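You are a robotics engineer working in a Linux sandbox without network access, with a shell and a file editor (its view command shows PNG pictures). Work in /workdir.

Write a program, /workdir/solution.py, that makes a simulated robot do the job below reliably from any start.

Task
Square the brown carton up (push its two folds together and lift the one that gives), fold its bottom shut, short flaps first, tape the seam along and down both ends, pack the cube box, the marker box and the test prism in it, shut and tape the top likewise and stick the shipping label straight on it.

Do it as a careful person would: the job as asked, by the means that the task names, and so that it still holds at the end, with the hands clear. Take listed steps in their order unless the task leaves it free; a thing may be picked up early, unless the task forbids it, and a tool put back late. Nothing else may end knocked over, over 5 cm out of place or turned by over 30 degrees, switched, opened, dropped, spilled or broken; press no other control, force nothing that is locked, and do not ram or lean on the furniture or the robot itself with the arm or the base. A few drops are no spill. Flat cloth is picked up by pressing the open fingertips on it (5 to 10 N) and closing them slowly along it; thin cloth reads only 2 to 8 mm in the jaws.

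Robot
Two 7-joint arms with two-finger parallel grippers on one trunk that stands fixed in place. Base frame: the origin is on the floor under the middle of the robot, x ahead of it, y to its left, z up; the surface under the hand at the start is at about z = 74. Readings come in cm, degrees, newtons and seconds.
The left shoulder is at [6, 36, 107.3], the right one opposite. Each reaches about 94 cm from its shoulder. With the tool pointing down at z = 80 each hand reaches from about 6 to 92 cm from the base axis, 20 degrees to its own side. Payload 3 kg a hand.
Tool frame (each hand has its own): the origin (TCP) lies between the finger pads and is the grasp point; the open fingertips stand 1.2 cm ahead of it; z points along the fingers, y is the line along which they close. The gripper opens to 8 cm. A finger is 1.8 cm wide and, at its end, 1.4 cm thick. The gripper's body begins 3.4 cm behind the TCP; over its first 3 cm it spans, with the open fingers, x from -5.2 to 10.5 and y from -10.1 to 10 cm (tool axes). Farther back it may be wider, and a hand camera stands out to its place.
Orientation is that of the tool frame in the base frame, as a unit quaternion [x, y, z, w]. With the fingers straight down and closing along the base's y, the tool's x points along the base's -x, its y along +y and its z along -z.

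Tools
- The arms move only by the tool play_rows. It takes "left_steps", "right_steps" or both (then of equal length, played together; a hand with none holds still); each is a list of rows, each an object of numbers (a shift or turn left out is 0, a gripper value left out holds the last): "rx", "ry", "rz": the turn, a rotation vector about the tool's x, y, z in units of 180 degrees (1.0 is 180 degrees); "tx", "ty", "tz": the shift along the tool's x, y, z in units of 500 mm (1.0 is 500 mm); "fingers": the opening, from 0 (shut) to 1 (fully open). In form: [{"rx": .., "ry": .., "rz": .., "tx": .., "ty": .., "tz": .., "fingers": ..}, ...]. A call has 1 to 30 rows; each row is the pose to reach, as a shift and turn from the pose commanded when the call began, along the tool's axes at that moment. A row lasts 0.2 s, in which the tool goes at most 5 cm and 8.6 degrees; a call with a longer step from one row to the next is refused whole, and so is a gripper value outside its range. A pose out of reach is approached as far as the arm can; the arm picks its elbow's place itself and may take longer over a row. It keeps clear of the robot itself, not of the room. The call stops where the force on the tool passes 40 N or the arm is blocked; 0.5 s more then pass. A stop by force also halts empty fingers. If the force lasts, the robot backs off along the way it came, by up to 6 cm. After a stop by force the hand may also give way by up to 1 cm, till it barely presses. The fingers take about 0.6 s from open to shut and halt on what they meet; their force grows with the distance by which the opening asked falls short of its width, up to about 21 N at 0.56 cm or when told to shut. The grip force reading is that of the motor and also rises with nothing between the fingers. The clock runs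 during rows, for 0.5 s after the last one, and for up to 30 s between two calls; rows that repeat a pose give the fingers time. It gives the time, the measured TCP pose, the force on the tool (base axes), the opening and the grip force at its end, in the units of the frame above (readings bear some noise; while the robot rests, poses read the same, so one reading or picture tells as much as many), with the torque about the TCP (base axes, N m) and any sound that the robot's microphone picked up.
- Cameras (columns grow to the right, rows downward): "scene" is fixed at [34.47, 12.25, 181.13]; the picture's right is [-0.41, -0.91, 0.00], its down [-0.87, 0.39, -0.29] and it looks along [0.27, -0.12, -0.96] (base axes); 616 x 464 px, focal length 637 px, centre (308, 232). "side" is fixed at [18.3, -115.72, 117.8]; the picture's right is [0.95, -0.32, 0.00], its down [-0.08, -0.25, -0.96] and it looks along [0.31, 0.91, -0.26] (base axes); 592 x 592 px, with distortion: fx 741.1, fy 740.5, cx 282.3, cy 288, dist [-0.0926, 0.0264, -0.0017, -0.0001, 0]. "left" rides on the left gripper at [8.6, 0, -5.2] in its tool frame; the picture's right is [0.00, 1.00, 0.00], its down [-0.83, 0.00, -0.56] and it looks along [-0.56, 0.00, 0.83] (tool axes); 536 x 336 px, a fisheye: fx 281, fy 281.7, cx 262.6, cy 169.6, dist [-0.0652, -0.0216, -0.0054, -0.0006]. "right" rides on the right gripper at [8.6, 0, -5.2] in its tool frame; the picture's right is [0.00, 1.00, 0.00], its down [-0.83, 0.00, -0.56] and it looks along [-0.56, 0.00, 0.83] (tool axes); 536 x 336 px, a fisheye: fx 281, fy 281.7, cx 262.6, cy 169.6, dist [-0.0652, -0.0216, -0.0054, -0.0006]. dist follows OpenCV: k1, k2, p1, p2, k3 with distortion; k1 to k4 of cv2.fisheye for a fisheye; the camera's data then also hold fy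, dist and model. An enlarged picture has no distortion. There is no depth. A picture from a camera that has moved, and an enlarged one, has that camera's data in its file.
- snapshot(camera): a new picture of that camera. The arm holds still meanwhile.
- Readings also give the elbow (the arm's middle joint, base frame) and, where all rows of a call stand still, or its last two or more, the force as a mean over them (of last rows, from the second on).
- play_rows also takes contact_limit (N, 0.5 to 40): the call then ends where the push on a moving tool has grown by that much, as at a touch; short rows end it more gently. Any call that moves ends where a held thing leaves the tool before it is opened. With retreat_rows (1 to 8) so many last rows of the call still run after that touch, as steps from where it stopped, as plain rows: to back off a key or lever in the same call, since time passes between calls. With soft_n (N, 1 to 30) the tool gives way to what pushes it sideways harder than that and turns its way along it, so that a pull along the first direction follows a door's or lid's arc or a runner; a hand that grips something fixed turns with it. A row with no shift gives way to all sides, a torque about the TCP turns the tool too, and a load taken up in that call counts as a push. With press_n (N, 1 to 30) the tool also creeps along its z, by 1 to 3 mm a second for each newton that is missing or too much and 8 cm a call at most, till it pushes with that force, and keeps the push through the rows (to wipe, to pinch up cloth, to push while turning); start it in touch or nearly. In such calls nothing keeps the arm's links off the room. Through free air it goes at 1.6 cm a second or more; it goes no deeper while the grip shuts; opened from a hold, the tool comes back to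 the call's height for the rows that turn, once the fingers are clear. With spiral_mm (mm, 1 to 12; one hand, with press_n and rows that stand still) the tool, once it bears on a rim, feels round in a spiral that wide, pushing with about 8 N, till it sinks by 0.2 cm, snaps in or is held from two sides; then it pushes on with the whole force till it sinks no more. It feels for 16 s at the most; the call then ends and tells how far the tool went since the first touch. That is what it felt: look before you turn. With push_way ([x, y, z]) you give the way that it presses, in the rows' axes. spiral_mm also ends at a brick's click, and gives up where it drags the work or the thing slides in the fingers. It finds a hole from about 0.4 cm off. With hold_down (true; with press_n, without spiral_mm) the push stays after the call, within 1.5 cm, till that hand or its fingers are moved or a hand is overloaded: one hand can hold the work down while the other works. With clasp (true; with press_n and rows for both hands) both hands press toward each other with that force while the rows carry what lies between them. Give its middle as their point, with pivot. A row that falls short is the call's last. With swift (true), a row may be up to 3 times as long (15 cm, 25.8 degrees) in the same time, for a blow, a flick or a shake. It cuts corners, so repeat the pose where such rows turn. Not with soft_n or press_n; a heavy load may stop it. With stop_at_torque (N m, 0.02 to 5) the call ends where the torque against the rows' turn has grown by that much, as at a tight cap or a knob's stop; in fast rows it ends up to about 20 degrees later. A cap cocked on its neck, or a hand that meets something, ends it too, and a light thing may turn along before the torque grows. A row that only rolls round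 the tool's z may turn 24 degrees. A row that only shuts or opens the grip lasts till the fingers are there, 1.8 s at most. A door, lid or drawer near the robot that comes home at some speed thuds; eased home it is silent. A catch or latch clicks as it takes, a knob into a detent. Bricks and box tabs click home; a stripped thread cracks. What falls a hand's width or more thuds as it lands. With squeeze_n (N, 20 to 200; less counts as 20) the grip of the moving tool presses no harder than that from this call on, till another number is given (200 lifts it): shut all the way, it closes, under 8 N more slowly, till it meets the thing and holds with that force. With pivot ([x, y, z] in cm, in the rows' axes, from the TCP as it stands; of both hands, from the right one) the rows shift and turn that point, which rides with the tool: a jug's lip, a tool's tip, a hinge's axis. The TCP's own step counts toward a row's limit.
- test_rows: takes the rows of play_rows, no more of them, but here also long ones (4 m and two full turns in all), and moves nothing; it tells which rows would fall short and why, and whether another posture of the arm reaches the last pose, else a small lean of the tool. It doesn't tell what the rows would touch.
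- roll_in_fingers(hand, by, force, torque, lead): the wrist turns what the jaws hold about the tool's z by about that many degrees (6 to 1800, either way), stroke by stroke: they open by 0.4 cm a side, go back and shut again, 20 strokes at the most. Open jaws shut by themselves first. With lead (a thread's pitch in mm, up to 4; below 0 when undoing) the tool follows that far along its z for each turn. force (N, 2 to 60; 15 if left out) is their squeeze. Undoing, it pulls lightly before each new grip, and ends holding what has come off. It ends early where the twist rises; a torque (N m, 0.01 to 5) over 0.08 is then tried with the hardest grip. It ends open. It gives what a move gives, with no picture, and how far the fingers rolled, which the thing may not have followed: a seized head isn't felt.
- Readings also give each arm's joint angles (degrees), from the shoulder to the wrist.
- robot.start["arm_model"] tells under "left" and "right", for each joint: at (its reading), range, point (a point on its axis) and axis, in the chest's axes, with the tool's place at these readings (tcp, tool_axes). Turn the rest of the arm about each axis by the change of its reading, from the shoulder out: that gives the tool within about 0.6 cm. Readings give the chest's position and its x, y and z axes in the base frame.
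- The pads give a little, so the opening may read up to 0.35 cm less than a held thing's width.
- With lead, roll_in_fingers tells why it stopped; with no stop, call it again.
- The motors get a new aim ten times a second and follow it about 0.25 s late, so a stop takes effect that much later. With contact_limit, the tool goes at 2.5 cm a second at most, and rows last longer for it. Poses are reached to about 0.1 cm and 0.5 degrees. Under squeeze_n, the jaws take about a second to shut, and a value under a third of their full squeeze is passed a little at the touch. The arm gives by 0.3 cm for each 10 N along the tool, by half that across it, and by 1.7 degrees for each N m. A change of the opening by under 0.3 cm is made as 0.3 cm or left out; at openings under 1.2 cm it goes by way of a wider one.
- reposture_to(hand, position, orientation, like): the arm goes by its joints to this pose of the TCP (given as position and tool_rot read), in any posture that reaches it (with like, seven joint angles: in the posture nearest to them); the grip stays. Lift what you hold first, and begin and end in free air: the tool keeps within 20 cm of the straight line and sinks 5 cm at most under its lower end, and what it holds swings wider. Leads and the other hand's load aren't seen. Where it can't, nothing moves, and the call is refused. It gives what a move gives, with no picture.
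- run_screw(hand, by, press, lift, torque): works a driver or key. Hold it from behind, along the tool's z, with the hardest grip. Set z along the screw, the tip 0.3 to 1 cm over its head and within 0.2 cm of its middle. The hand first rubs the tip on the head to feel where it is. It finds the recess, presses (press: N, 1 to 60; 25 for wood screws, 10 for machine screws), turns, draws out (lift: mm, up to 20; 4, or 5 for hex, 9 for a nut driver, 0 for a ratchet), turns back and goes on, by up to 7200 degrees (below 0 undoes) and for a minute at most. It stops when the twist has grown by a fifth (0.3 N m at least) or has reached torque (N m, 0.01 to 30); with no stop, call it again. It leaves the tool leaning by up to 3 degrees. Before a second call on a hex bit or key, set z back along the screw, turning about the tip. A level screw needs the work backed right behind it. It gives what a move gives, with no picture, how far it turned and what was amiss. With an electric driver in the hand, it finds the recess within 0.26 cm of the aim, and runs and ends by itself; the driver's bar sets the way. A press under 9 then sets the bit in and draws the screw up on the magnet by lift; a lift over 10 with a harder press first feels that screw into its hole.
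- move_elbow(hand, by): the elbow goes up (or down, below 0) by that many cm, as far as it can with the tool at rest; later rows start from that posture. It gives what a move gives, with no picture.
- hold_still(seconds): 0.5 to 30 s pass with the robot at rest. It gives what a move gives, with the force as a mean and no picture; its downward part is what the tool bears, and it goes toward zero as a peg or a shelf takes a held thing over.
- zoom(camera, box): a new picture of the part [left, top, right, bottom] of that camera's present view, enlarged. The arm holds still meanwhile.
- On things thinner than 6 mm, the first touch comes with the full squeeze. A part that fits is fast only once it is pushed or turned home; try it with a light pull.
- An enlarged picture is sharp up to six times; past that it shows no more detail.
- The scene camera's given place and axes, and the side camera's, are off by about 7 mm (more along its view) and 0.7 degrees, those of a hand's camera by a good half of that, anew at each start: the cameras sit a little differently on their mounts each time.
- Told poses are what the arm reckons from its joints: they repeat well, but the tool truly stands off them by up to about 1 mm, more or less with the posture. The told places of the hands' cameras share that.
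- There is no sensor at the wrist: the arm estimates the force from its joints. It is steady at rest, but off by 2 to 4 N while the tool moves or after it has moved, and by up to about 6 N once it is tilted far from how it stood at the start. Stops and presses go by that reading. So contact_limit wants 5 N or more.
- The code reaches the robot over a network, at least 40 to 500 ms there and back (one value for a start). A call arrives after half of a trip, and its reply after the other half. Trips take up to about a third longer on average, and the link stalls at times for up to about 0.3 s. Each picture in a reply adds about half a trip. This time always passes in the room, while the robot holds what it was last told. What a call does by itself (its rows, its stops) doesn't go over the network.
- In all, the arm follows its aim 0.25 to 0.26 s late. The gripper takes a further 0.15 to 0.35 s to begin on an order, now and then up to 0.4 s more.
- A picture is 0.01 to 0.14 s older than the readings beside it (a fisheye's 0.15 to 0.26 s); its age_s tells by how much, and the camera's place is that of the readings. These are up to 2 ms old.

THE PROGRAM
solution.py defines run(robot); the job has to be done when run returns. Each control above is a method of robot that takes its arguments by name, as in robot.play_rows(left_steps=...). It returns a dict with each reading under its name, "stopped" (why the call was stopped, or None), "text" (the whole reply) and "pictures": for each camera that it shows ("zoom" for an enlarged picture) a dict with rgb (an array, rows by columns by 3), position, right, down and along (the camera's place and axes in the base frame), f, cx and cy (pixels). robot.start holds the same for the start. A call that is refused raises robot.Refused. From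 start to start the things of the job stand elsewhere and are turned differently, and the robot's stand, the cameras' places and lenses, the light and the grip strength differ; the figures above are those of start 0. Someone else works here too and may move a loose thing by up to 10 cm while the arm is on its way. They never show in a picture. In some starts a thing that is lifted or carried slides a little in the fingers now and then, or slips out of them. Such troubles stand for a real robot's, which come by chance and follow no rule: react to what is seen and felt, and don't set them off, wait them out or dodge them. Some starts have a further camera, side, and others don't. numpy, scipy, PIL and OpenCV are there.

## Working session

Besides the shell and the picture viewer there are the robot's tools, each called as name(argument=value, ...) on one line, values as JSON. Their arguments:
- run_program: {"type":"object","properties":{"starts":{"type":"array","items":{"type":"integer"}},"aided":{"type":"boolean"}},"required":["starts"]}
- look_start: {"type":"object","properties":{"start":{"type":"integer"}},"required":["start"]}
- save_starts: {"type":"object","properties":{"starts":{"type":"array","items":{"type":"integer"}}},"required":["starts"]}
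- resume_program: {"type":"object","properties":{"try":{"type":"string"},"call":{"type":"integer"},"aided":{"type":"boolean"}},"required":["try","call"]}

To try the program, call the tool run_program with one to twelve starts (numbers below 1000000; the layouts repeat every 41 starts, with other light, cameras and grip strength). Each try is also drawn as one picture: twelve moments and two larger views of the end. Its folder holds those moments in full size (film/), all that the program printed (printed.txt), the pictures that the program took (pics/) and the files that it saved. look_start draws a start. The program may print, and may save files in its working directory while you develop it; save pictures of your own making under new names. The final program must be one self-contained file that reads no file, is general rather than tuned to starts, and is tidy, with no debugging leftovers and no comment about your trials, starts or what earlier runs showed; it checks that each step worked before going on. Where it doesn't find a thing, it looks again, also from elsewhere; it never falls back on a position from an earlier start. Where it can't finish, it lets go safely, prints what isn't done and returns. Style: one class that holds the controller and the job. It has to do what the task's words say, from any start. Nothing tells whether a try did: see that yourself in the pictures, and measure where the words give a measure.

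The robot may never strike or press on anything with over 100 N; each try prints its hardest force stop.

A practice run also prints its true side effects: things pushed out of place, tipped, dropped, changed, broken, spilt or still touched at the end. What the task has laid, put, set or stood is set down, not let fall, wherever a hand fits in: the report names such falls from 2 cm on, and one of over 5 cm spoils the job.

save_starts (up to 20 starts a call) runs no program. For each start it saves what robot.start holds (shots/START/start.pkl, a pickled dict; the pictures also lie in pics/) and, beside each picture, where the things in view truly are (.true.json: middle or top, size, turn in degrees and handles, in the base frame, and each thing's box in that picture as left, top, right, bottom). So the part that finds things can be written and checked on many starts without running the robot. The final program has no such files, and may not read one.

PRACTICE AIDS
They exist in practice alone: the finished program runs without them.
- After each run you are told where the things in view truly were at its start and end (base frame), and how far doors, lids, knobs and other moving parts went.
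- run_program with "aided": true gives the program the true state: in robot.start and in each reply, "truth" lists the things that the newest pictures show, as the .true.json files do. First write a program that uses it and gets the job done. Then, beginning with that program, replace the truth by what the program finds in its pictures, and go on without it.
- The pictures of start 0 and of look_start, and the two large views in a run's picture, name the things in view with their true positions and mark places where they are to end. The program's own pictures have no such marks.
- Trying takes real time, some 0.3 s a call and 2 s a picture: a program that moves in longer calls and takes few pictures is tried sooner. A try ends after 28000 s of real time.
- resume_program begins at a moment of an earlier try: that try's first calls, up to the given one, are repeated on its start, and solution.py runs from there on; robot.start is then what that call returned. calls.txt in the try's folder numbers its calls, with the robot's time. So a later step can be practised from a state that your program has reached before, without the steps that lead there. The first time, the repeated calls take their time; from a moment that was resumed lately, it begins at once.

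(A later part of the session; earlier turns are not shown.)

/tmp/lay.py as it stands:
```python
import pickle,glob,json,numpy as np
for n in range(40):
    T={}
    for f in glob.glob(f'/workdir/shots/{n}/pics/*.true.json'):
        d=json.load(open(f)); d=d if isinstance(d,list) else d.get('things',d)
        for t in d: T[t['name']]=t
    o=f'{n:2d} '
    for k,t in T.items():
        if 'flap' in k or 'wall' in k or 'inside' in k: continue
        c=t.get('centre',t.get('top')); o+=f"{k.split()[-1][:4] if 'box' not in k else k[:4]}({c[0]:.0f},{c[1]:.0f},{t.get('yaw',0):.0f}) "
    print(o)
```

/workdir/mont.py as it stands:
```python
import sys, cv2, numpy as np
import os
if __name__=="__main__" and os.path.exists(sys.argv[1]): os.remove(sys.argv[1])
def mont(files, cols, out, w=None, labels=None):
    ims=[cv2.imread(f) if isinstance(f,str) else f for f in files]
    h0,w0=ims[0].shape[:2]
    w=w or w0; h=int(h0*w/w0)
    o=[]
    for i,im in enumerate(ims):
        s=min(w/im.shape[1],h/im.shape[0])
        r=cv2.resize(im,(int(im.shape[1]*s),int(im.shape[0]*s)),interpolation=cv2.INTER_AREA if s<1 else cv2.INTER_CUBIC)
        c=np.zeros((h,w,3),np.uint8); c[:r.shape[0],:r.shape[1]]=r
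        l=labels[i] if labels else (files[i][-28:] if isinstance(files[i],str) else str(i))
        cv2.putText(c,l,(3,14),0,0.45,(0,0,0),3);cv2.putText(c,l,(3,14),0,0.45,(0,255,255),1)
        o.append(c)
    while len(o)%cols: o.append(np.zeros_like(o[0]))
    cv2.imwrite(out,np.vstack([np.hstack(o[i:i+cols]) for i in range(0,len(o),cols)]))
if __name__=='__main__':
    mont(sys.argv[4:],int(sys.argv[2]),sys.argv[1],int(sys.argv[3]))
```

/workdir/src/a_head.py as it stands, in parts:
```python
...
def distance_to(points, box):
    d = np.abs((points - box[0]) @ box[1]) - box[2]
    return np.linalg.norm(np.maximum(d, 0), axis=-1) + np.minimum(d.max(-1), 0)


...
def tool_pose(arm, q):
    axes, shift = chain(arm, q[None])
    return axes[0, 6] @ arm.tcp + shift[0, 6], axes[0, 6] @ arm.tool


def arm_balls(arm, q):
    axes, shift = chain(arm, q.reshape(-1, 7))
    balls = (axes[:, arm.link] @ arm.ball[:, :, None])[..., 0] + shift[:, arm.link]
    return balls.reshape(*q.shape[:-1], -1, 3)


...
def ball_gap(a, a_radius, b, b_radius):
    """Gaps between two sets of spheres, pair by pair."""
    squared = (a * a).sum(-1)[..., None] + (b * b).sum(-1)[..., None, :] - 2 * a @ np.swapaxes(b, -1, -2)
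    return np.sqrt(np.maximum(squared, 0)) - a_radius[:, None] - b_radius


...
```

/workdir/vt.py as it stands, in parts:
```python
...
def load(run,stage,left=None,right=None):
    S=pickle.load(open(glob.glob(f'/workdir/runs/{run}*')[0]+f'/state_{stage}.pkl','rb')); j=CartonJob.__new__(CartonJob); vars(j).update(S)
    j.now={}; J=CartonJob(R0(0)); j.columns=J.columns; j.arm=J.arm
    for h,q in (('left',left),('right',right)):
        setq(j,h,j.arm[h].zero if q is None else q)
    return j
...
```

```bash
cd /workdir; cat vt.py dry.py; cat /tmp/b.py
```

```text
"""offline harness for survey pictures"""
import pickle,glob,time,numpy as np,cv2
from mont import mont
np.set_printoptions(precision=2,suppress=True,linewidth=170)
src=''.join(open(f).read() for f in sorted(glob.glob('/workdir/src/*.py')))
exec(compile(src,'job','exec'),globals())
class R0:
    def __init__(s,n): s.start=pickle.load(open(f'/workdir/shots/{n%41 if n%41<40 else 0}/start.pkl','rb'))
def survey(n):
    d=pickle.load(open(f'/workdir/runs/038_start{n}/survey.pkl','rb')); j=CartonJob(R0(n)); V=[]
    for h,p,T,r in d: j.now=r; V.append(j.develop(h,p))
    return j,V,d[-1][2]
def show(view,solids=None,mask=None):
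    im=view.rgb[:,:,::-1].copy(); im[view.hidden>.5]//=2
    if mask is not None: cv2.drawContours(im,cv2.findContours(np.uint8(mask),cv2.RETR_LIST,cv2.CHAIN_APPROX_NONE)[0],-1,(255,0,255),1)
    if solids is not None:
        for p in outline(view,solids)[1]: cv2.circle(im,np.int32(p+.5).tolist(),0,(0,255,0),-1)
    return im
def load(run,stage,left=None,right=None):
    S=pickle.load(open(glob.glob(f'/workdir/runs/{run}*')[0]+f'/state_{stage}.pkl','rb')); j=CartonJob.__new__(CartonJob); vars(j).update(S)
    j.now={}; J=CartonJob(R0(0)); j.columns=J.columns; j.arm=J.arm
    for h,q in (('left',left),('right',right)):
        setq(j,h,j.arm[h].zero if q is None else q)
    return j
def setq(j,h,q):
    q=np.array(q,float); p,R=tool_pose(j.arm[h],q); j.now[h+'_joint angles']=q; j.now[h+'_position']=p; j.now[h+'_tool_rot']=Rotation.from_matrix(R).as_quat(); j.now[h+'_grip_width']=4; j.aim[h]=(p,R)
def why(j,tr):
    o=''
    for h,t in tr.items():
        arm=j.arm[h]; m=np.minimum(t-arm.limits[:,0],arm.limits[:,1]-t); g=j.room_gap(h,t,LINK_BALLS)
        o+=f"{h[0]}{t[0].round().astype(int).tolist()} margin {m.min():.0f}(j{m.min(0).argmin()+1}) gap {g.min():.1f}@{g.argmin()} sp {np.abs(np.diff(t,axis=0)).max():.0f} | "
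    if len(tr)==2:
        G=ball_gap(arm_balls(j.arm['left'],tr['left']),j.arm['left'].radius,arm_balls(j.arm['right'],tr['right']),j.arm['right'].radius); G[:,LINK_BALLS:,LINK_BALLS:]=G[:,LINK_BALLS-3:,-8:]=G[:,-8:,LINK_BALLS-3:]=99
        i=np.unravel_index(G.argmin(),G.shape); o+=f'mutual {G.min():.1f} at {[int(a) for a in i]} of {len(G)}'
    return o
"""kinematic dry run over layouts: python dry.py 0 1 2"""
from vt import *
import sys, json, traceback
from lay import truth
def table(n):
    import json
    f=f'shots/{n}/pics/000_scene'; d=json.load(open(f+'.json')); im=cv2.imread(f+'.png')[:,:,::-1].astype(float)+4
    v=CartonJob.view_of({**d,'rgb':im}); return v
TAB=json.load(open('tab.json'))
class Refused(Exception): pass
class Dry(CartonJob):
    def __init__(s,n):
        r=R0(n); r.Refused=Refused; CartonJob.__init__(s,r); s.now=dict(s.now); s.T=truth(n); s.n=n; s.notes=[]; s.op={'left':8,'right':8}; s.stage=''; s.legs=0
    def note(s,t):
        t=f'{s.stage}:{t}'
        if t not in s.notes: s.notes.append(t)
    def opening(s,h): return s.op[h]
    def force(s,h): s.fl=not getattr(s,'fl',0); return Z*0
    def wait(s,t): pass
    def picture(s,*a): return None
    def call(s,c,**a):
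        if c=='move_elbow':
            if getattr(s,'loud',0): print('elbow',a,s.lastplan[0],s.lastplan[1][a['hand']][0].round())
            setq(s,a['hand'],s.lastplan[1][a['hand']][0]); return
        assert c=='reposture_to',c; setq(s,a['hand'],a['like']); s.legs+=1; return {'stopped':None}
    def try_move(s,step=3.5,swing=7.5,rest=2,options=None,**paths):
        who=sys._getframe(1); who=who.f_back if who.f_code.co_name=='move' else who; name=who.f_code.co_name
        count=max(map(len,paths.values())); paths={h:[s.aim[h],*p]+[p[-1]]*(count-len(p)) for h,p in paths.items()}
        for h,p in in_steps(paths,3,7).items():
            tr,short=follow(s.arm[h],s.joints(h)[None],p)
            if short[0]>.6: s.note(f'{name} {h} short {short[0]:.0f}')
            balls=arm_balls(s.arm[h],tr[:,0]); 
            for k,bx in s.things.items():
                if k in('carton','label') or k=='tape gun' and name in('grasp_gun','slide_gun','withdraw','grip','lay_gun_down','take_gun','release_gun') or k=='feeder' and name in('take_label','grip') and s.stage=='label' or k==getattr(s,'item',0): continue
                g=np.min([distance_to(balls,b)-s.arm[h].radius for b in bx],0)
                if g.min()<-.2: s.note(f'{name} {h} ball{g.min(0).argmin()} {k} {g.min():.0f}')
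            setq(s,h,tr[-1,0]); s.aim[h]=p[-1][:2]
            if getattr(s,'loud',0)==h: print(name,p[-1][0].round(),tr[-1,0].round().astype(int),short.round(1))
            if len(p[-1])>2: s.op[h]=p[-1][2]
        s.sounds.append('rip')
        if name=='grip' and s.op['right']==0: s.op['right']=2.15
        if name=='grip' and s.op['left']==0 and s.stage=='pack': s.op['left']=ITEMS[s.item][1]
    def prepare(s,*ch):
        s.costs=[]; who=sys._getframe(1).f_code.co_name
        try: return CartonJob.prepare(s,*ch)
        finally:
            if min(s.costs)>22: s.note(f'{who} cost {min(s.costs):.0f}')
    def plan(s,keep=None,**p):
        s.lastplan=r=CartonJob.plan(s,keep,**p); s.costs=getattr(s,'costs',[])+[r[0]]; return r
    def clasp(s,goals,*a):
        f=s.force; k=[0]
        def force(h): k[0]+=1; return s.carton.u*(-20 if k[0]==3 else 0)
        s.force=force; CartonJob.clasp(s,goals,*a); del s.force
    def survey(s):
        T=s.T; s.near_edge,s.left_end,s.right_end,lx,ly,lyaw=TAB[str(s.n)]
        s.station=place(max(55,s.near_edge+15),-10,STATION_YAW); s.note_leaflet(place(lx,ly,lyaw))
        g=T.get('red tape gun') or dict(handles=[[s.near_edge+15,-45,0]],yaw=0); s.note_gun(place(*g['handles'][0][:2],g['yaw']))
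        c=T['brown carton']; s.note_carton(place(*c['centre'][:2],c['yaw'],opening=2),lying_shape(2))
        l=T['shipping label']; s.note_label(place(*l['centre'][:2],l['yaw']-90))
        for k in ITEMS:
            if k in T: s.note_item(k,place(*T[k]['centre'][:2],T[k]['yaw']+90*(k=='test prism')))
            else: s.note('no '+k)
        s.home=dict(s.items); s.lookout_views(None)
    def lookout_views(s,*a,**k): s.travel(**{h:s.lookout_posture(h,s.station.at) for h in HANDS}); return []
    def look_at_carton(s,shape,extras,spread):
        s.lookout_views(); c=s.carton; e=extras[0]; c=place(*c.at[:2],c.yaw,opening=e[0],flaps=np.array(e[1:],float)); s.note_carton(c,shape(e)); return c
    def find_gun(s,v): s.gun.score=1; return s.gun
    def find_label(s,v): return s.label
    def find_item(s,v,name): return s.items.get(name) or s.home[name]
    def drag_item(s,name,way):
        a=s.items[name].at; CartonJob.drag_item(s,name,way); s.note(f'DRAG {name[:4]} {(s.items[name].at-a)[:2].round()} {way[-1].yaw-way[0].yaw:.0f}')
    def pack_item(s,name):
        s.item=name
        if name in s.home: CartonJob.pack_item(s,name)
        s.item=0
    def bare_stretches(s):
        top=s.hinge()+CARD*Z
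        for hand,end in zip(HANDS,(-1,1)):
            out=end*s.carton.u; s.prepare(*({hand:[(top+13*side+17*Z,frame(leaning(side,5),x=side))]} for side in (turn(Z,by)@out for by in (0,-15,15))))
        return 0
    def lies_in_carton(s,name):
        c=s.carton; s.prepare({"left":[(c.at-2*c.v+33*Z,frame(leaning(c.v,25),x=-c.v))]}); return True
    def label_skew(s): s.lookout_views(); return 0
def dry(n,until=None):
    j=Dry(n); t0=time.time()
    for name,step in j.steps():
        j.stage=name
        if name==until: return j
        try: step()
        except Exception as e:
            j.note('FAIL '+(str(e) if isinstance(e,RuntimeError) else repr(e)[:100])+' in '+'>'.join(f.name for f in traceback.extract_tb(e.__traceback__)[1:5]))
            j.held=dict.fromkeys(HANDS)
            for h in HANDS: j.carry(h); setq(j,h,j.lookout_posture(h,j.station.at))
            if name in('room','square','stand','turn'): break
    print(n,'xe',j.near_edge,'st',j.station.at[:2],'legs',j.legs,'cpu %.0f'%(time.time()-t0),' | '.join(j.notes),flush=True)
    return j
if __name__=='__main__':
    for n in sys.argv[1:]: dry(int(n))
import re,sys,numpy as np
for r in sys.argv[1:]:
    L=[l for l in open(f'runs/{r}/log.txt') if l[0]!='#']; rows=[]
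    for l in L:
        v=[np.array(x.split(),float) for x in re.findall(r'\[([-\d. ]+)\]',l)[:6]]; g=[float(x) for x in re.findall(r' g([\d.]+)',l)]
        rows.append((int(l.split()[0]),l.split()[1],v,g,' '.join(re.findall(r'rip|snap|stopped',l))))
    for i,(n,k,v,g,s) in enumerate(rows):
        if k=='play' and 4.8<g[0]<5.1 and rows[i-1][3][0]>7 :
            print(r,n,'hold',rows[i+1][2][1],'|',' '.join('%.1f:%.0f%s'%(x[2][3][2],x[2][4][2],''.join(w[0].upper() if w!='stopped' else '!' for w in x[4].split())) for x in rows[i+3:i+22] if x[1]=='play'))
```

```bash
cd /workdir; grep -h REFUSED runs/051_start0/log.txt runs/063*/log.txt runs/064*/log.txt runs/066*/log.txt | cut -c1-100 | sort | uniq -c; python - <<'E'
from vt import *
j=load('071_start2','survey')
print(j.arm['right'].limits.T)
for h,q in [('right',[43,-55,-93,162,-92,34,-155])]:
    q=np.array(q,float); arm=j.arm[h]
    print(tool_pose(arm,q)); b=arm_balls(arm,q); 
    G=ball_gap(b,arm.radius,b,arm.radius)
    print(G[7:14,:8].round(0))
    print([ (distance_to(b,c)-arm.radius).round(0) for c in j.columns])
    print(b[:14].round(0))
E
sed -n 10,24p runs/071_start2/log.txt | cut -c1-260
```

```text
      5 ## REFUSED reposture_to left [ 93.  12. -38. 108.   9.  62.  72.]: it found no way there; nothing mo
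      2 ## REFUSED reposture_to left [-15.  35.  57. 122. -13.   1.  59.]: it found no way there; nothing mo
      1 ## REFUSED reposture_to left [-39.  42.  67.  93. -22.  14. -13.]: it found no way there; nothing mo
      1 ## REFUSED reposture_to right [  66.  -36.  -71.  133. -125.   -7.   84.]: it found no way there; no
      1 ## REFUSED reposture_to right [  73.  -32.  -76.  125. -135.   -6.   99.]: it found no way there; no
      1 ## REFUSED reposture_to right [  74.  -32.  -77.  126. -130.   -5.   94.]: it found no way there; no
      1 ## REFUSED reposture_to right [  77.  -44. -103.   98. -106.  -17.   43.]: it found no way there; no
      1 ## REFUSED reposture_to right [  90.  -39. -110.   86. -114.  -20.   56.]: it found no way there; no
     15 ## REFUSED reposture_to right [ -19.   36.   59.   92.  -38.   60. -151.]: it found no way there; no
[[-164.  -99. -164.    6. -164.  -33. -209.]
 [ 164.   99.  164.  174.  164.  179.  119.]]
(array([ 41.08, -50.67,  88.94]), array([[ 0.91,  0.08,  0.4 ],
       [ 0.07, -1.  ,  0.03],
       [ 0.4 , -0.  , -0.92]]))
[[ 22.  15.   9.   9.   3.   3.  -3. -12.]
 [ 23.  14.  13.  18.  11.  11.   6.  -3.]
 [ 29.  18.  23.  29.  23.  23.  17.   9.]
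 [ 30.  19.  28.  36.  31.  31.  26.  17.]
 [ 22.  11.  22.  33.  28.  28.  25.  16.]
 [ 24.  13.  25.  35.  30.  32.  28.  19.]
 [ 25.  15.  28.  40.  35.  36.  32.  23.]]
[array([53., 62., 67., 77., 81., 84., 89., 86., 86., 90., 87., 79., 76., 77., 83., 80., 79., 78., 78., 73., 72., 77., 82., 86., 83., 83., 80., 77., 84., 81., 81., 81.,
       81., 81., 81., 81., 81.]), array([-10., -10.,  -3.,  12.,  15.,  14.,  19.,  15.,  15.,  19.,  19.,  11.,  14.,  16.,  15.,   8.,   7.,   7.,  19.,  19.,  20.,  21.,  23.,  25.,  32.,  28.,  20.,
        24.,  27.,  25.,  25.,  25.,  25.,  25.,  25.,  25.,  25.]), array([24., 35., 34., 42., 46., 50., 56., 55., 58., 66., 67., 58., 59., 61., 62., 49., 51., 53., 63., 60., 61., 64., 67., 71., 74., 71., 65., 66., 71., 69., 69., 69.,
       69., 69., 69., 69., 69.])]
[[  2. -32. 107.]
 [ 10. -40. 107.]
 [ -3. -45. 116.]
 [-13. -54. 125.]
 [ -5. -58. 130.]
 [-10. -62. 121.]
 [ -2. -66. 125.]
 [  5. -64. 120.]
 [ 13. -64. 116.]
 [ 22. -66. 112.]
 [ 30. -63. 106.]
 [ 26. -56. 105.]
 [ 31. -52. 111.]
 [ 34. -51. 106.]]
13 repo t20 l[ 40.8  13.  115. ] F[-0.2 -1.   0.2] g8.00 q[ 25 -30   6 138   8  65 -31] r[ 41.2 -50.3  99.2] F[ 2.5 -0.8  0.1] g8.00 q[  38  -80  -73  162  -78   62 -162]
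## costs [13]
14 hold t21 l[ 40.8  13.  115. ] F[-0.1 -1.   0.1] g8.00 q[ 25 -30   6 138   8  65 -31] r[ 41.2 -50.4  99.2] F[ 3.1 -0.8 -0.1] g8.00 q[  38  -80  -73  162  -78   62 -162]
## plan ['right'] 9.0 [array([  43,  -55,  -93,  162,  -92,   34, -155])]
## plan ['right'] 10.8 [array([  89,   36, -101,  162,   95,   40,   83])]
16 repo t24 l[ 40.8  13.  115. ] F[ 1.5 -0.5 -0.9] g8.00 q[ 25 -30   6 138   8  65 -31] r[ 53.9 -37.9 115. ] F[ 1.4 -2.1 -3.4] g8.00 q[  64  -66  -78  144 -131    4 -109]
17 repo t26 l[ 40.9  13.  115. ] F[-0.5  0.  -1.1] g8.00 q[ 25 -30   6 138   8  65 -31] r[ 48.8 -53.1  97.1] F[3.4 0.5 0.9] g8.00 q[  48  -62  -92  153 -105   23 -152]
## REFUSED reposture_to right [  43.  -55.  -93.  162.  -92.   34. -155.]: it found no way there; nothing moved
18 repo t28 l[ 40.9  13.  115. ] F[-0.5  0.6 -0.3] g8.00 q[ 25 -30   6 138   8  65 -31] r[ 47.4 -33.8  93.2] F[ 0.  -0.3 -0.3] g8.00 q[  68  -62  -98  158 -118   19 -157]
19 repo t30 l[ 40.8  13.  115. ] F[-1.1 -1.8 -0.5] g8.00 q[ 25 -30   6 138   8  65 -31] r[ 41.9 -58.5  92.9] F[ 0.3 -1.7 -2. ] g8.00 q[  36  -38  -80  157  -91   30 -145]
## REFUSED reposture_to right [  43.  -55.  -93.  162.  -92.   34. -155.]: it found no way there; nothing moved
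20 repo t32 l[ 40.9  13.  115. ] F[-1.4 -1.   1.3] g8.00 q[ 25 -30   6 138   8  65 -31] r[ 28.7 -80.2  87. ] F[0.9 0.8 0. ] g8.00 q[  43  -33 -120  139 -111   10 -154]
21 repo t34 l[ 40.9  13.1 115. ] F[-1.3 -2.1 -1.2] g8.00 q[ 25 -30   6 138   8  65 -31] r[ 54.3 -44.8  94.5] F[ 0.9 -0.8  0. ] g8.00 q[  68  -61  -94  148 -111   31 -139]
## REFUSED reposture_to right [  43.  -55.  -93.  162.  -92.   34. -155.]: it found no way there; nothing moved
22 repo t36 l[ 40.9  13.  115. ] F[ 0.  -3.5  0.6] g8.00 q[ 25 -30   6 138   8  65 -31] r[ 48.4 -53.5  91.3] F[ 0.4  0.4 -1.2] g8.00 q[  58  -41  -90  153 -120   36 -146]
```

```bash
cd /workdir; for r in 071_start12 071_start22 071_start30 066_start16; do echo $r; awk '/== short/{p=1} /== tape/{p=0} p' runs/$r/log.txt | grep -E "saw|==|STOPPED" | cut -c1-150; done
```

```text
071_start12
## == short call 115 t 294 cpu 1
## saw [61.  -7.6] y-39.5 o88.6 f[44. 88. 45. 88.] s0.96 | C[55.6, -14.0, 87.1] y-39 t90 I[60.7, -7.6, 91.6] w[88.1] b43,88,44,89 t1,-,1,-0 
## == long call 130 t 339 cpu 3
## saw [60.7 -7.5] y-66.9 o88.4 f[43. 89. 45. 89.] s0.93 | C[53.0, -10.7, 87.1] y-67 t90 I[60.5, -7.5, 91.6] w[88.3] b43,88,44,89 t1,0,-,-0 
## saw [61.4 -7.6] y-65.5 o88.8 f[88. 90. 91. 91.] s0.94 | C[53.8, -10.9, 87.1] y-65 t90 I[61.2, -7.4, 91.6] w[88.2] b90,90,90,90 t0,0,-,-0 
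## == short2 call 373 t 943 cpu 1
## STOPPED 378 in sweep_long_flaps: a move was stopped (a pose is out of reach)
## saw [ 60.5 -10. ] y-44.1 o92.0 f[-20.  87. -26.  86.] s0.89 | C[65.9, -4.0, 79.2] y-44 t90 I[60.3, -9.9, 74.8] w[88.2] b-,-,-,- t-26,89,-21,84 
## saw [ 60.5 -10. ] y-43.9 o91.7 f[-45.  88. -47.  89.] s0.96 | C[66.0, -4.0, 79.2] y-44 t90 I[60.3, -9.9, 74.8] w[88.2] b-,-,-,- t-47,89,-45,84 
## saw [ 61.9 -10.7] y-46.0 o91.6 f[-45.  92. -46.  91.] s0.96 | C[67.5, -4.9, 79.2] y-46 t90 I[61.6, -10.6, 74.8] w[88.2] b-,-,-,- t-46,89,-45,84 
## saw [ 60.9 -10.1] y-46.4 o91.2 f[-45.  94. -47.  93.] s0.94 | C[66.6, -4.4, 79.2] y-46 t90 I[60.6, -10.0, 74.8] w[88.2] b-,-,-,- t-46,89,-45,84 
## saw [ 60.6 -10.6] y-46.2 o90.5 f[47. 89. 41. 89.] s0.96 | C[66.3, -4.9, 79.2] y-46 t90 I[60.5, -10.6, 74.8] w[89.0] b-,-,-,- t40,89,44,87 
## == long2 call 440 t 1121 cpu 11
## saw [ 59.1 -10.9] y-71.3 o91.0 f[45. 89. 37. 89.] s0.93 | C[66.7, -8.3, 79.2] y-71 t90 I[59.0, -10.9, 74.8] w[89.0] b-,-,-,- t35,89,44,87 
## saw [ 59.1 -11. ] y-71.1 o91.3 f[88. 91. 93. 91.] s0.86 | C[66.8, -8.3, 79.2] y-71 t90 I[59.1, -11.0, 74.8] w[89.0] b-,-,-,- t90,90,90,90 
071_start22
## == short call 127 t 309 cpu 1
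## saw [ 58.7 -13.4] y-38.2 o88.5 f[46. 88. 43. 88.] s0.96 | C[53.5, -19.9, 87.1] y-37 t90 I[58.5, -13.4, 91.6] w[87.6] b44,89,42,89 t1,-,1,-0 
## == long call 138 t 344 cpu 2
## saw [ 58.2 -13.4] y-70.2 o87.7 f[44. 89. 42. 88.] s0.92 | C[50.4, -16.0, 87.1] y-70 t90 I[58.1, -13.2, 91.6] w[87.6] b44,89,42,89 t1,-0,-,-0 
## saw [ 58.7 -13.5] y-70.2 o87.4 f[89. 90. 92. 91.] s0.87 | C[50.9, -16.1, 87.1] y-70 t90 I[58.6, -13.2, 91.6] w[87.6] b90,90,90,90 t0,-0,-,-0 
## saw [57.9 -9.4] y-68.1 o87.8 f[90. 90. 90. 90.] s0.89 | C[50.2, -12.3, 87.1] y-68 t90 I[57.8, -9.2, 91.6] w[87.6] b90,90,90,90 t0,1,-,0 
## == short2 call 422 t 1030 cpu 1
## saw [ 57.2 -16.5] y-45.8 o91.4 f[48. 89. 39. 89.] s0.94 | C[62.9, -10.7, 79.2] y-45 t90 I[57.1, -16.5, 74.8] w[88.7] b-,-,-,- t37,88,44,87 
## == long2 call 438 t 1075 cpu 2
## saw [ 55. -17.] y-75.4 o92.1 f[46. 90. 32. 89.] s0.87 | C[63.0, -14.8, 79.2] y-76 t90 I[55.0, -16.9, 74.8] w[88.7] b-,90,-,- t31,88,44,87 
## STOPPED 478 in lay_tape: the tape does not take on the first half
## saw [ 56.8 -16.2] y-83.7 o91.2 f[82. 90. 93. 90.] s0.78 | C[65.0, -15.3, 79.2] y-84 t90 I[56.8, -16.1, 74.8] w[88.6] b-,-,-,- t51,88,44,88 
## saw [ 56.9 -15.9] y-76.1 o91.8 f[71. 90. 91. 90.] s0.78 | C[64.9, -13.9, 79.2] y-76 t90 I[57.0, -15.9, 74.8] w[88.6] b-,-,-,- t50,88,44,88 
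## saw [ 57. -16.] y-75.8 o92.0 f[89. 90. 89. 91.] s0.85 | C[65.1, -14.0, 79.2] y-76 t90 I[57.1, -15.9, 74.8] w[88.6] b-,-,-,- t90,90,90,90 
071_start30
## == short call 113 t 282 cpu 1
## saw [ 56.5 -16.3] y-39.5 o88.1 f[46. 88. 49. 88.] s0.94 | C[51.1, -22.6, 87.1] y-39 t90 I[56.3, -16.2, 91.6] w[87.6] b44,89,42,89 t1,-,1,-0 
## == long call 124 t 317 cpu 2
## saw [ 56.  -16.4] y-72.2 o87.6 f[44. 88. 43. 88.] s0.94 | C[48.0, -18.6, 87.1] y-72 t90 I[55.8, -16.2, 91.6] w[87.6] b44,89,41,89 t1,0,-,-0 
## saw [ 56.3 -16.5] y-71.8 o87.7 f[89. 90. 91. 91.] s0.94 | C[48.4, -18.8, 87.1] y-71 t90 I[56.1, -16.2, 91.6] w[87.6] b90,90,90,90 t0,0,-,-0 
## == short2 call 361 t 856 cpu 1
## saw [ 55.  -19.6] y-46.2 o91.6 f[49. 88. 28. 88.] s0.95 | C[60.6, -13.9, 79.2] y-45 t90 I[54.8, -19.6, 74.8] w[88.4] b-,-,-,- t26,88,46,87 
## saw [ 54.7 -19.9] y-46.7 o91.5 f[49. 88. 41. 88.] s0.95 | C[60.4, -14.2, 79.2] y-46 t90 I[54.5, -19.8, 74.8] w[88.4] b-,-,-,- t39,88,46,88 
## == long2 call 387 t 934 cpu 5
## saw [ 53.1 -20.2] y-79.1 o92.0 f[48. 89. 35. 89.] s0.90 | C[61.1, -18.5, 79.2] y-79 t90 I[53.1, -20.1, 74.8] w[88.4] b-,90,-,- t34,88,46,88 
## saw [ 53.2 -20.2] y-79.7 o92.0 f[90. 90. 88. 91.] s0.88 | C[61.3, -18.6, 79.2] y-80 t90 I[53.3, -20.1, 74.8] w[88.4] b-,90,-,- t90,90,90,90 
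066_start16
## == short call 119 t 266 cpu 2
## saw [ 53.8 -11.7] y-42.0 o89.5 f[47. 88. 47. 88.] s0.91 | C[48.3, -18.0, 87.1] y-40 t90 I[53.6, -11.8, 91.6] w[88.4] b44,88,44,89 t1,-,2,-0 
## == long call 132 t 303 cpu 2
## saw [ 53.3 -11.7] y-67.6 o88.4 f[44. 88. 45. 90.] s0.92 | C[45.6, -14.9, 87.1] y-67 t90 I[53.2, -11.7, 91.6] w[88.3] b44,88,43,88 t1,0,-,-0 
## saw [ 53.7 -11.8] y-65.4 o88.9 f[86. 90. 93. 91.] s0.85 | C[46.1, -15.1, 87.1] y-66 t90 I[53.6, -11.7, 91.6] w[88.3] b90,90,90,90 t1,0,-,-0 
## saw [ 54.3 -11.8] y-64.4 o89.0 f[87. 90. 92. 91.] s0.84 | C[46.8, -15.2, 87.1] y-64 t90 I[54.2, -11.7, 91.6] w[88.3] b90,90,90,90 t0,0,-,-0 
## == short2 call 420 t 972 cpu 2
## saw [ 53.1 -14.3] y-44.8 o91.8 f[48. 88. 35. 89.] s0.93 | C[58.6, -8.5, 79.2] y-44 t90 I[52.9, -14.4, 74.8] w[88.4] b-,-,-,- t33,88,46,88 
## saw [ 52.9 -14.5] y-45.3 o91.8 f[48. 88. 43. 89.] s0.94 | C[58.4, -8.7, 79.2] y-44 t90 I[52.7, -14.6, 74.8] w[88.5] b-,-,-,- t41,88,46,88 
## == long2 call 449 t 1050 cpu 5
## saw [ 51.5 -14.8] y-73.1 o92.0 f[48. 89. 37. 89.] s0.89 | C[59.3, -12.4, 79.2] y-73 t90 I[51.5, -14.8, 74.8] w[88.5] b-,-,-,- t36,88,45,88 
## saw [ 51.7 -14.9] y-73.2 o92.5 f[93. 91. 92. 91.] s0.86 | C[59.5, -12.4, 79.2] y-73 t90 I[51.7, -14.8, 74.8] w[88.4] b-,-,-,- t90,90,90,90 
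```

```bash
cd /workdir; for r in 071_start30; do awk '/== short /{p=1} /== long /{p=0} p' runs/$r/log.txt | grep -E "^[0-9]+ (play|hold)" | cut -c1-200|head -6; echo;  awk '/== short2/{p=1} /== tape2/{p=0} p' runs/$r/log.txt | grep -E "^[0-9]+ (play|hold)|saw" | cut -c1-200 | head -24; done; sed -n 1,60p src/b_vision.py | grep -n -A12 "def hinge_height"
```

```text
116 play t291 l[66.9 -4.  97.1] F[-1.4  1.  -0.9] g0.00 q[ 19  39  19  78 -13  65 -89] r[ 46.1 -29.2  97.3] F[0.3 1.5 1.4] g0.00 q[-14 -17  24 152  10  44 -49]
117 play t297 l[ 58.5 -14.2  94.5] F[3.1 6.4 4.1] g0.00 q[ 21  42  26  81  -3  60 -87] r[ 54.  -19.6  94.6] F[-1.3 -4.   6.4] g0.00 q[   6    0   13  144  101   22 -125]
118 hold t308 l[ 58.5 -14.2  94.5] F[2.5 5.6 3.4] g0.00 q[ 21  42  26  81  -3  60 -87] r[ 54.  -19.6  94.6] F[-1.  -3.8  6.1] g0.00 q[   6    0   13  144  101   22 -125]
119 play t311 l[ 63.7  -7.8 106.5] F[-0.7  1.9 -1.7] g0.00 q[ 17  37  26  71  -3  76 -90] r[ 49.  -25.7 105.9] F[-0.6  0.3  0.9] g0.00 q[ -3 -27  12 155  54  36 -82]
122 hold t317 l[ 42.4   6.  115. ] F[-1.7  1.  -0.7] g0.00 q[ 34 -20   4 130   5  63 -23] r[ 42.4 -40.  115. ] F[1.1 1.9 0.5] g0.00 q[  5 -38 -12 143   0  71 -63]

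365 play t867 l[68.2 -6.3 89.2] F[-0.9  1.5  0. ] g0.00 q[ 12  54  34  71 -31  64 -87] r[ 44.9 -29.2  89.8] F[0.7 1.1 1.8] g0.00 q[ 90 -56 -86 151 -68  63  12]
366 play t874 l[ 58.8 -15.5  87.2] F[1.4 7.6 8.3] g0.00 q[  7  62  47  74 -12  60 -92] r[ 53.8 -20.4  86.9] F[ 1.  -3.1  4.6] g0.00 q[ 105  -68 -106  142 -109   31   33]
367 hold t884 l[ 58.8 -15.6  87.1] F[1.2 6.8 7.2] g0.00 q[  7  62  47  74 -12  60 -92] r[ 53.8 -20.4  86.9] F[ 1.1 -2.6  4.3] g0.00 q[ 105  -68 -106  142 -109   31   33]
368 play t888 l[64.6 -9.8 98.5] F[-0.9  1.1 -1.4] g0.00 q[  5  54  46  65 -13  75 -94] r[ 48.  -26.1  98.5] F[ 0.7  0.7 -0.5] g0.00 q[ 79 -64 -79 156 -75  44  12]
372 hold t896 l[ 42.4   6.  115. ] F[-2.2  0.7  0.8] g0.00 q[ 35 -20   3 130   4  62 -22] r[ 42.4 -40.  115. ] F[0.4 1.1 1.7] g0.00 q[  5 -38 -12 143   0  71 -63]
## saw [ 55.  -19.6] y-46.2 o91.6 f[49. 88. 28. 88.] s0.95 | C[60.6, -13.9, 79.2] y-45 t90 I[54.8, -19.6, 74.8] w[88.4] b-,-,-,- t26,88,46,87 
378 play t906 l[ 63.2 -11.8  91.9] F[-1.   1.2 -0.3] g0.00 q[ 17  50  34  73 -28  65 -83] r[ 46.7 -27.5  92. ] F[0.5 0.5 0.9] g0.00 q[ 94 -61 -84 147 -68  69  15]
379 play t913 l[ 57.5 -17.2  86.9] F[4.1 4.2 4.7] g0.00 q[ 10  61  45  73 -11  60 -93] r[ 52.4 -22.   86.9] F[-0.1 -0.4  5. ] g0.00 q[  98  -76 -105  145 -111   38   29]
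380 hold t924 l[ 57.5 -17.2  86.9] F[4.  4.  3.8] g0.00 q[ 10  62  45  73 -11  60 -93] r[ 52.4 -22.   86.8] F[ 0.2 -0.3  5.2] g0.00 q[  98  -76 -105  145 -111   38   29]
381 play t927 l[ 63.4 -11.6  98.5] F[-0.8  0.9 -1.2] g0.00 q[  8  53  44  65 -11  75 -94] r[ 46.5 -27.8  98.3] F[0.6 0.8 0.8] g0.00 q[ 75 -71 -79 158 -78  50  12]
385 hold t934 l[ 42.4   6.  115. ] F[-0.8  0.7 -1. ] g0.00 q[ 34 -20   4 130   5  62 -22] r[ 42.4 -40.  115. ] F[0.7 0.8 2. ] g0.00 q[  5 -38 -12 143   0  71 -63]
## saw [ 54.7 -19.9] y-46.7 o91.5 f[49. 88. 41. 88.] s0.95 | C[60.4, -14.2, 79.2] y-46 t90 I[54.5, -19.8, 74.8] w[88.4] b-,-,-,- t39,88,46,88 
390 play t942 l[45.  -9.6 83.3] F[-1.1  0.3  0.4] g8.01 q[ 48  27  -1 130 -14   1  15] r[ 64.4 -30.2  83.2] F[1.5 0.5 0.5] g7.98 q[   3   34   -1  106   20   57 -145]
391 play t947 l[51.7 -6.1 83.3] F[-0.8  0.3 -1.2] g8.01 q[  5  36  34 123 -18  11 -29] r[ 57.7 -33.7  83.2] F[1.4 1.3 1.2] g7.98 q[   2   22   -4  128   35   42 -132]
392 play t949 l[51.1 -3.6 92.2] F[-0.8  0.6 -1.8] g8.01 q[-11  24  50 128 -10  19 -35] r[ 58.3 -36.1  92.2] F[0.5 0.2 0.2] g7.98 q[   1   12   -7  126   28   53 -127]
395 hold t955 l[ 42.4   6.  115. ] F[-0.5  0.2 -0.9] g8.01 q[ 35 -20   4 130   4  62 -22] r[ 42.4 -40.  114.9] F[1.9 0.8 0.5] g7.98 q[  5 -38 -12 143   0  71 -63]
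## saw [ 53.1 -20.2] y-79.1 o92.0 f[48. 89. 35. 89.] s0.90 | C[61.1, -18.5, 79.2] y-79 t90 I[53.1, -20.1, 74.8] w[88.4] b-,90,-,- t34,88,46,88 
399 hold t959 l[ 42.4   6.  115. ] F[-1.7  0.2 -0.2] g8.01 q[ 35 -20   4 130   4  62 -22] r[ 64.2 -59.3  99.2] F[-0.7  0.9  1.2] g7.98 q[ -7  31 -13  85  -7  84 -33]
406 play t972 l[ 51.3 -11.1  96. ] F[-1.6  1.6 -0.3] g8.01 q[ 38  23   8 106   0  48 -33] r[ 64.3 -59.6  77.2] F[ 0.1  0.7 -0.1] g5.49 q[-57  67  54  84 -60  84  -4]
407 play t974 l[ 51.3 -11.1  96. ] F[-1.6  1.7 -0.2] g8.01 q[ 38  23   8 106   0  48 -33] r[ 64.3 -59.6  77.2] F[0.2 0.1 0.2] g2.20 q[-57  67  54  84 -61  84  -3]
408 play t978 l[ 51.4 -11.   86.7] F[-2.1  1.5  9. ] g4.97 q[ 40  32   6 107  -1  37 -34] r[ 64.3 -59.6  77.2] F[0.1 1.1 0.4] g2.20 q[-57  67  54  84 -61  84  -3]
409 play t979 l[ 51.4 -11.   85.7] F[-1.1  4.1 13. ] g4.93 q[ 40  32   6 107  -1  36 -34] r[ 64.2 -59.6  77.2] F[0.  0.9 0.3] g2.20 q[-57  67  54  84 -61  84  -3]
410 play t986 l[ 51.4 -11.   85.7] F[-0.5  4.1 12.6] g4.93 q[ 40  32   6 107  -1  36 -34] r[ 57.6 -45.3  94.7] F[ 1.6  1.  -5.4] g2.20 q[-109   81   77  140 -154   20   67]
411 play t989 l[ 51.4 -11.   85.7] F[-1.  4. 13.] g4.93 q[ 40  32   6 107  -1  36 -34] r[ 58.5 -49.4  88.9] F[ 1.9 -0.1 -4.7] g2.20 q[-101   85   61  122 -128  -12   74]
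```

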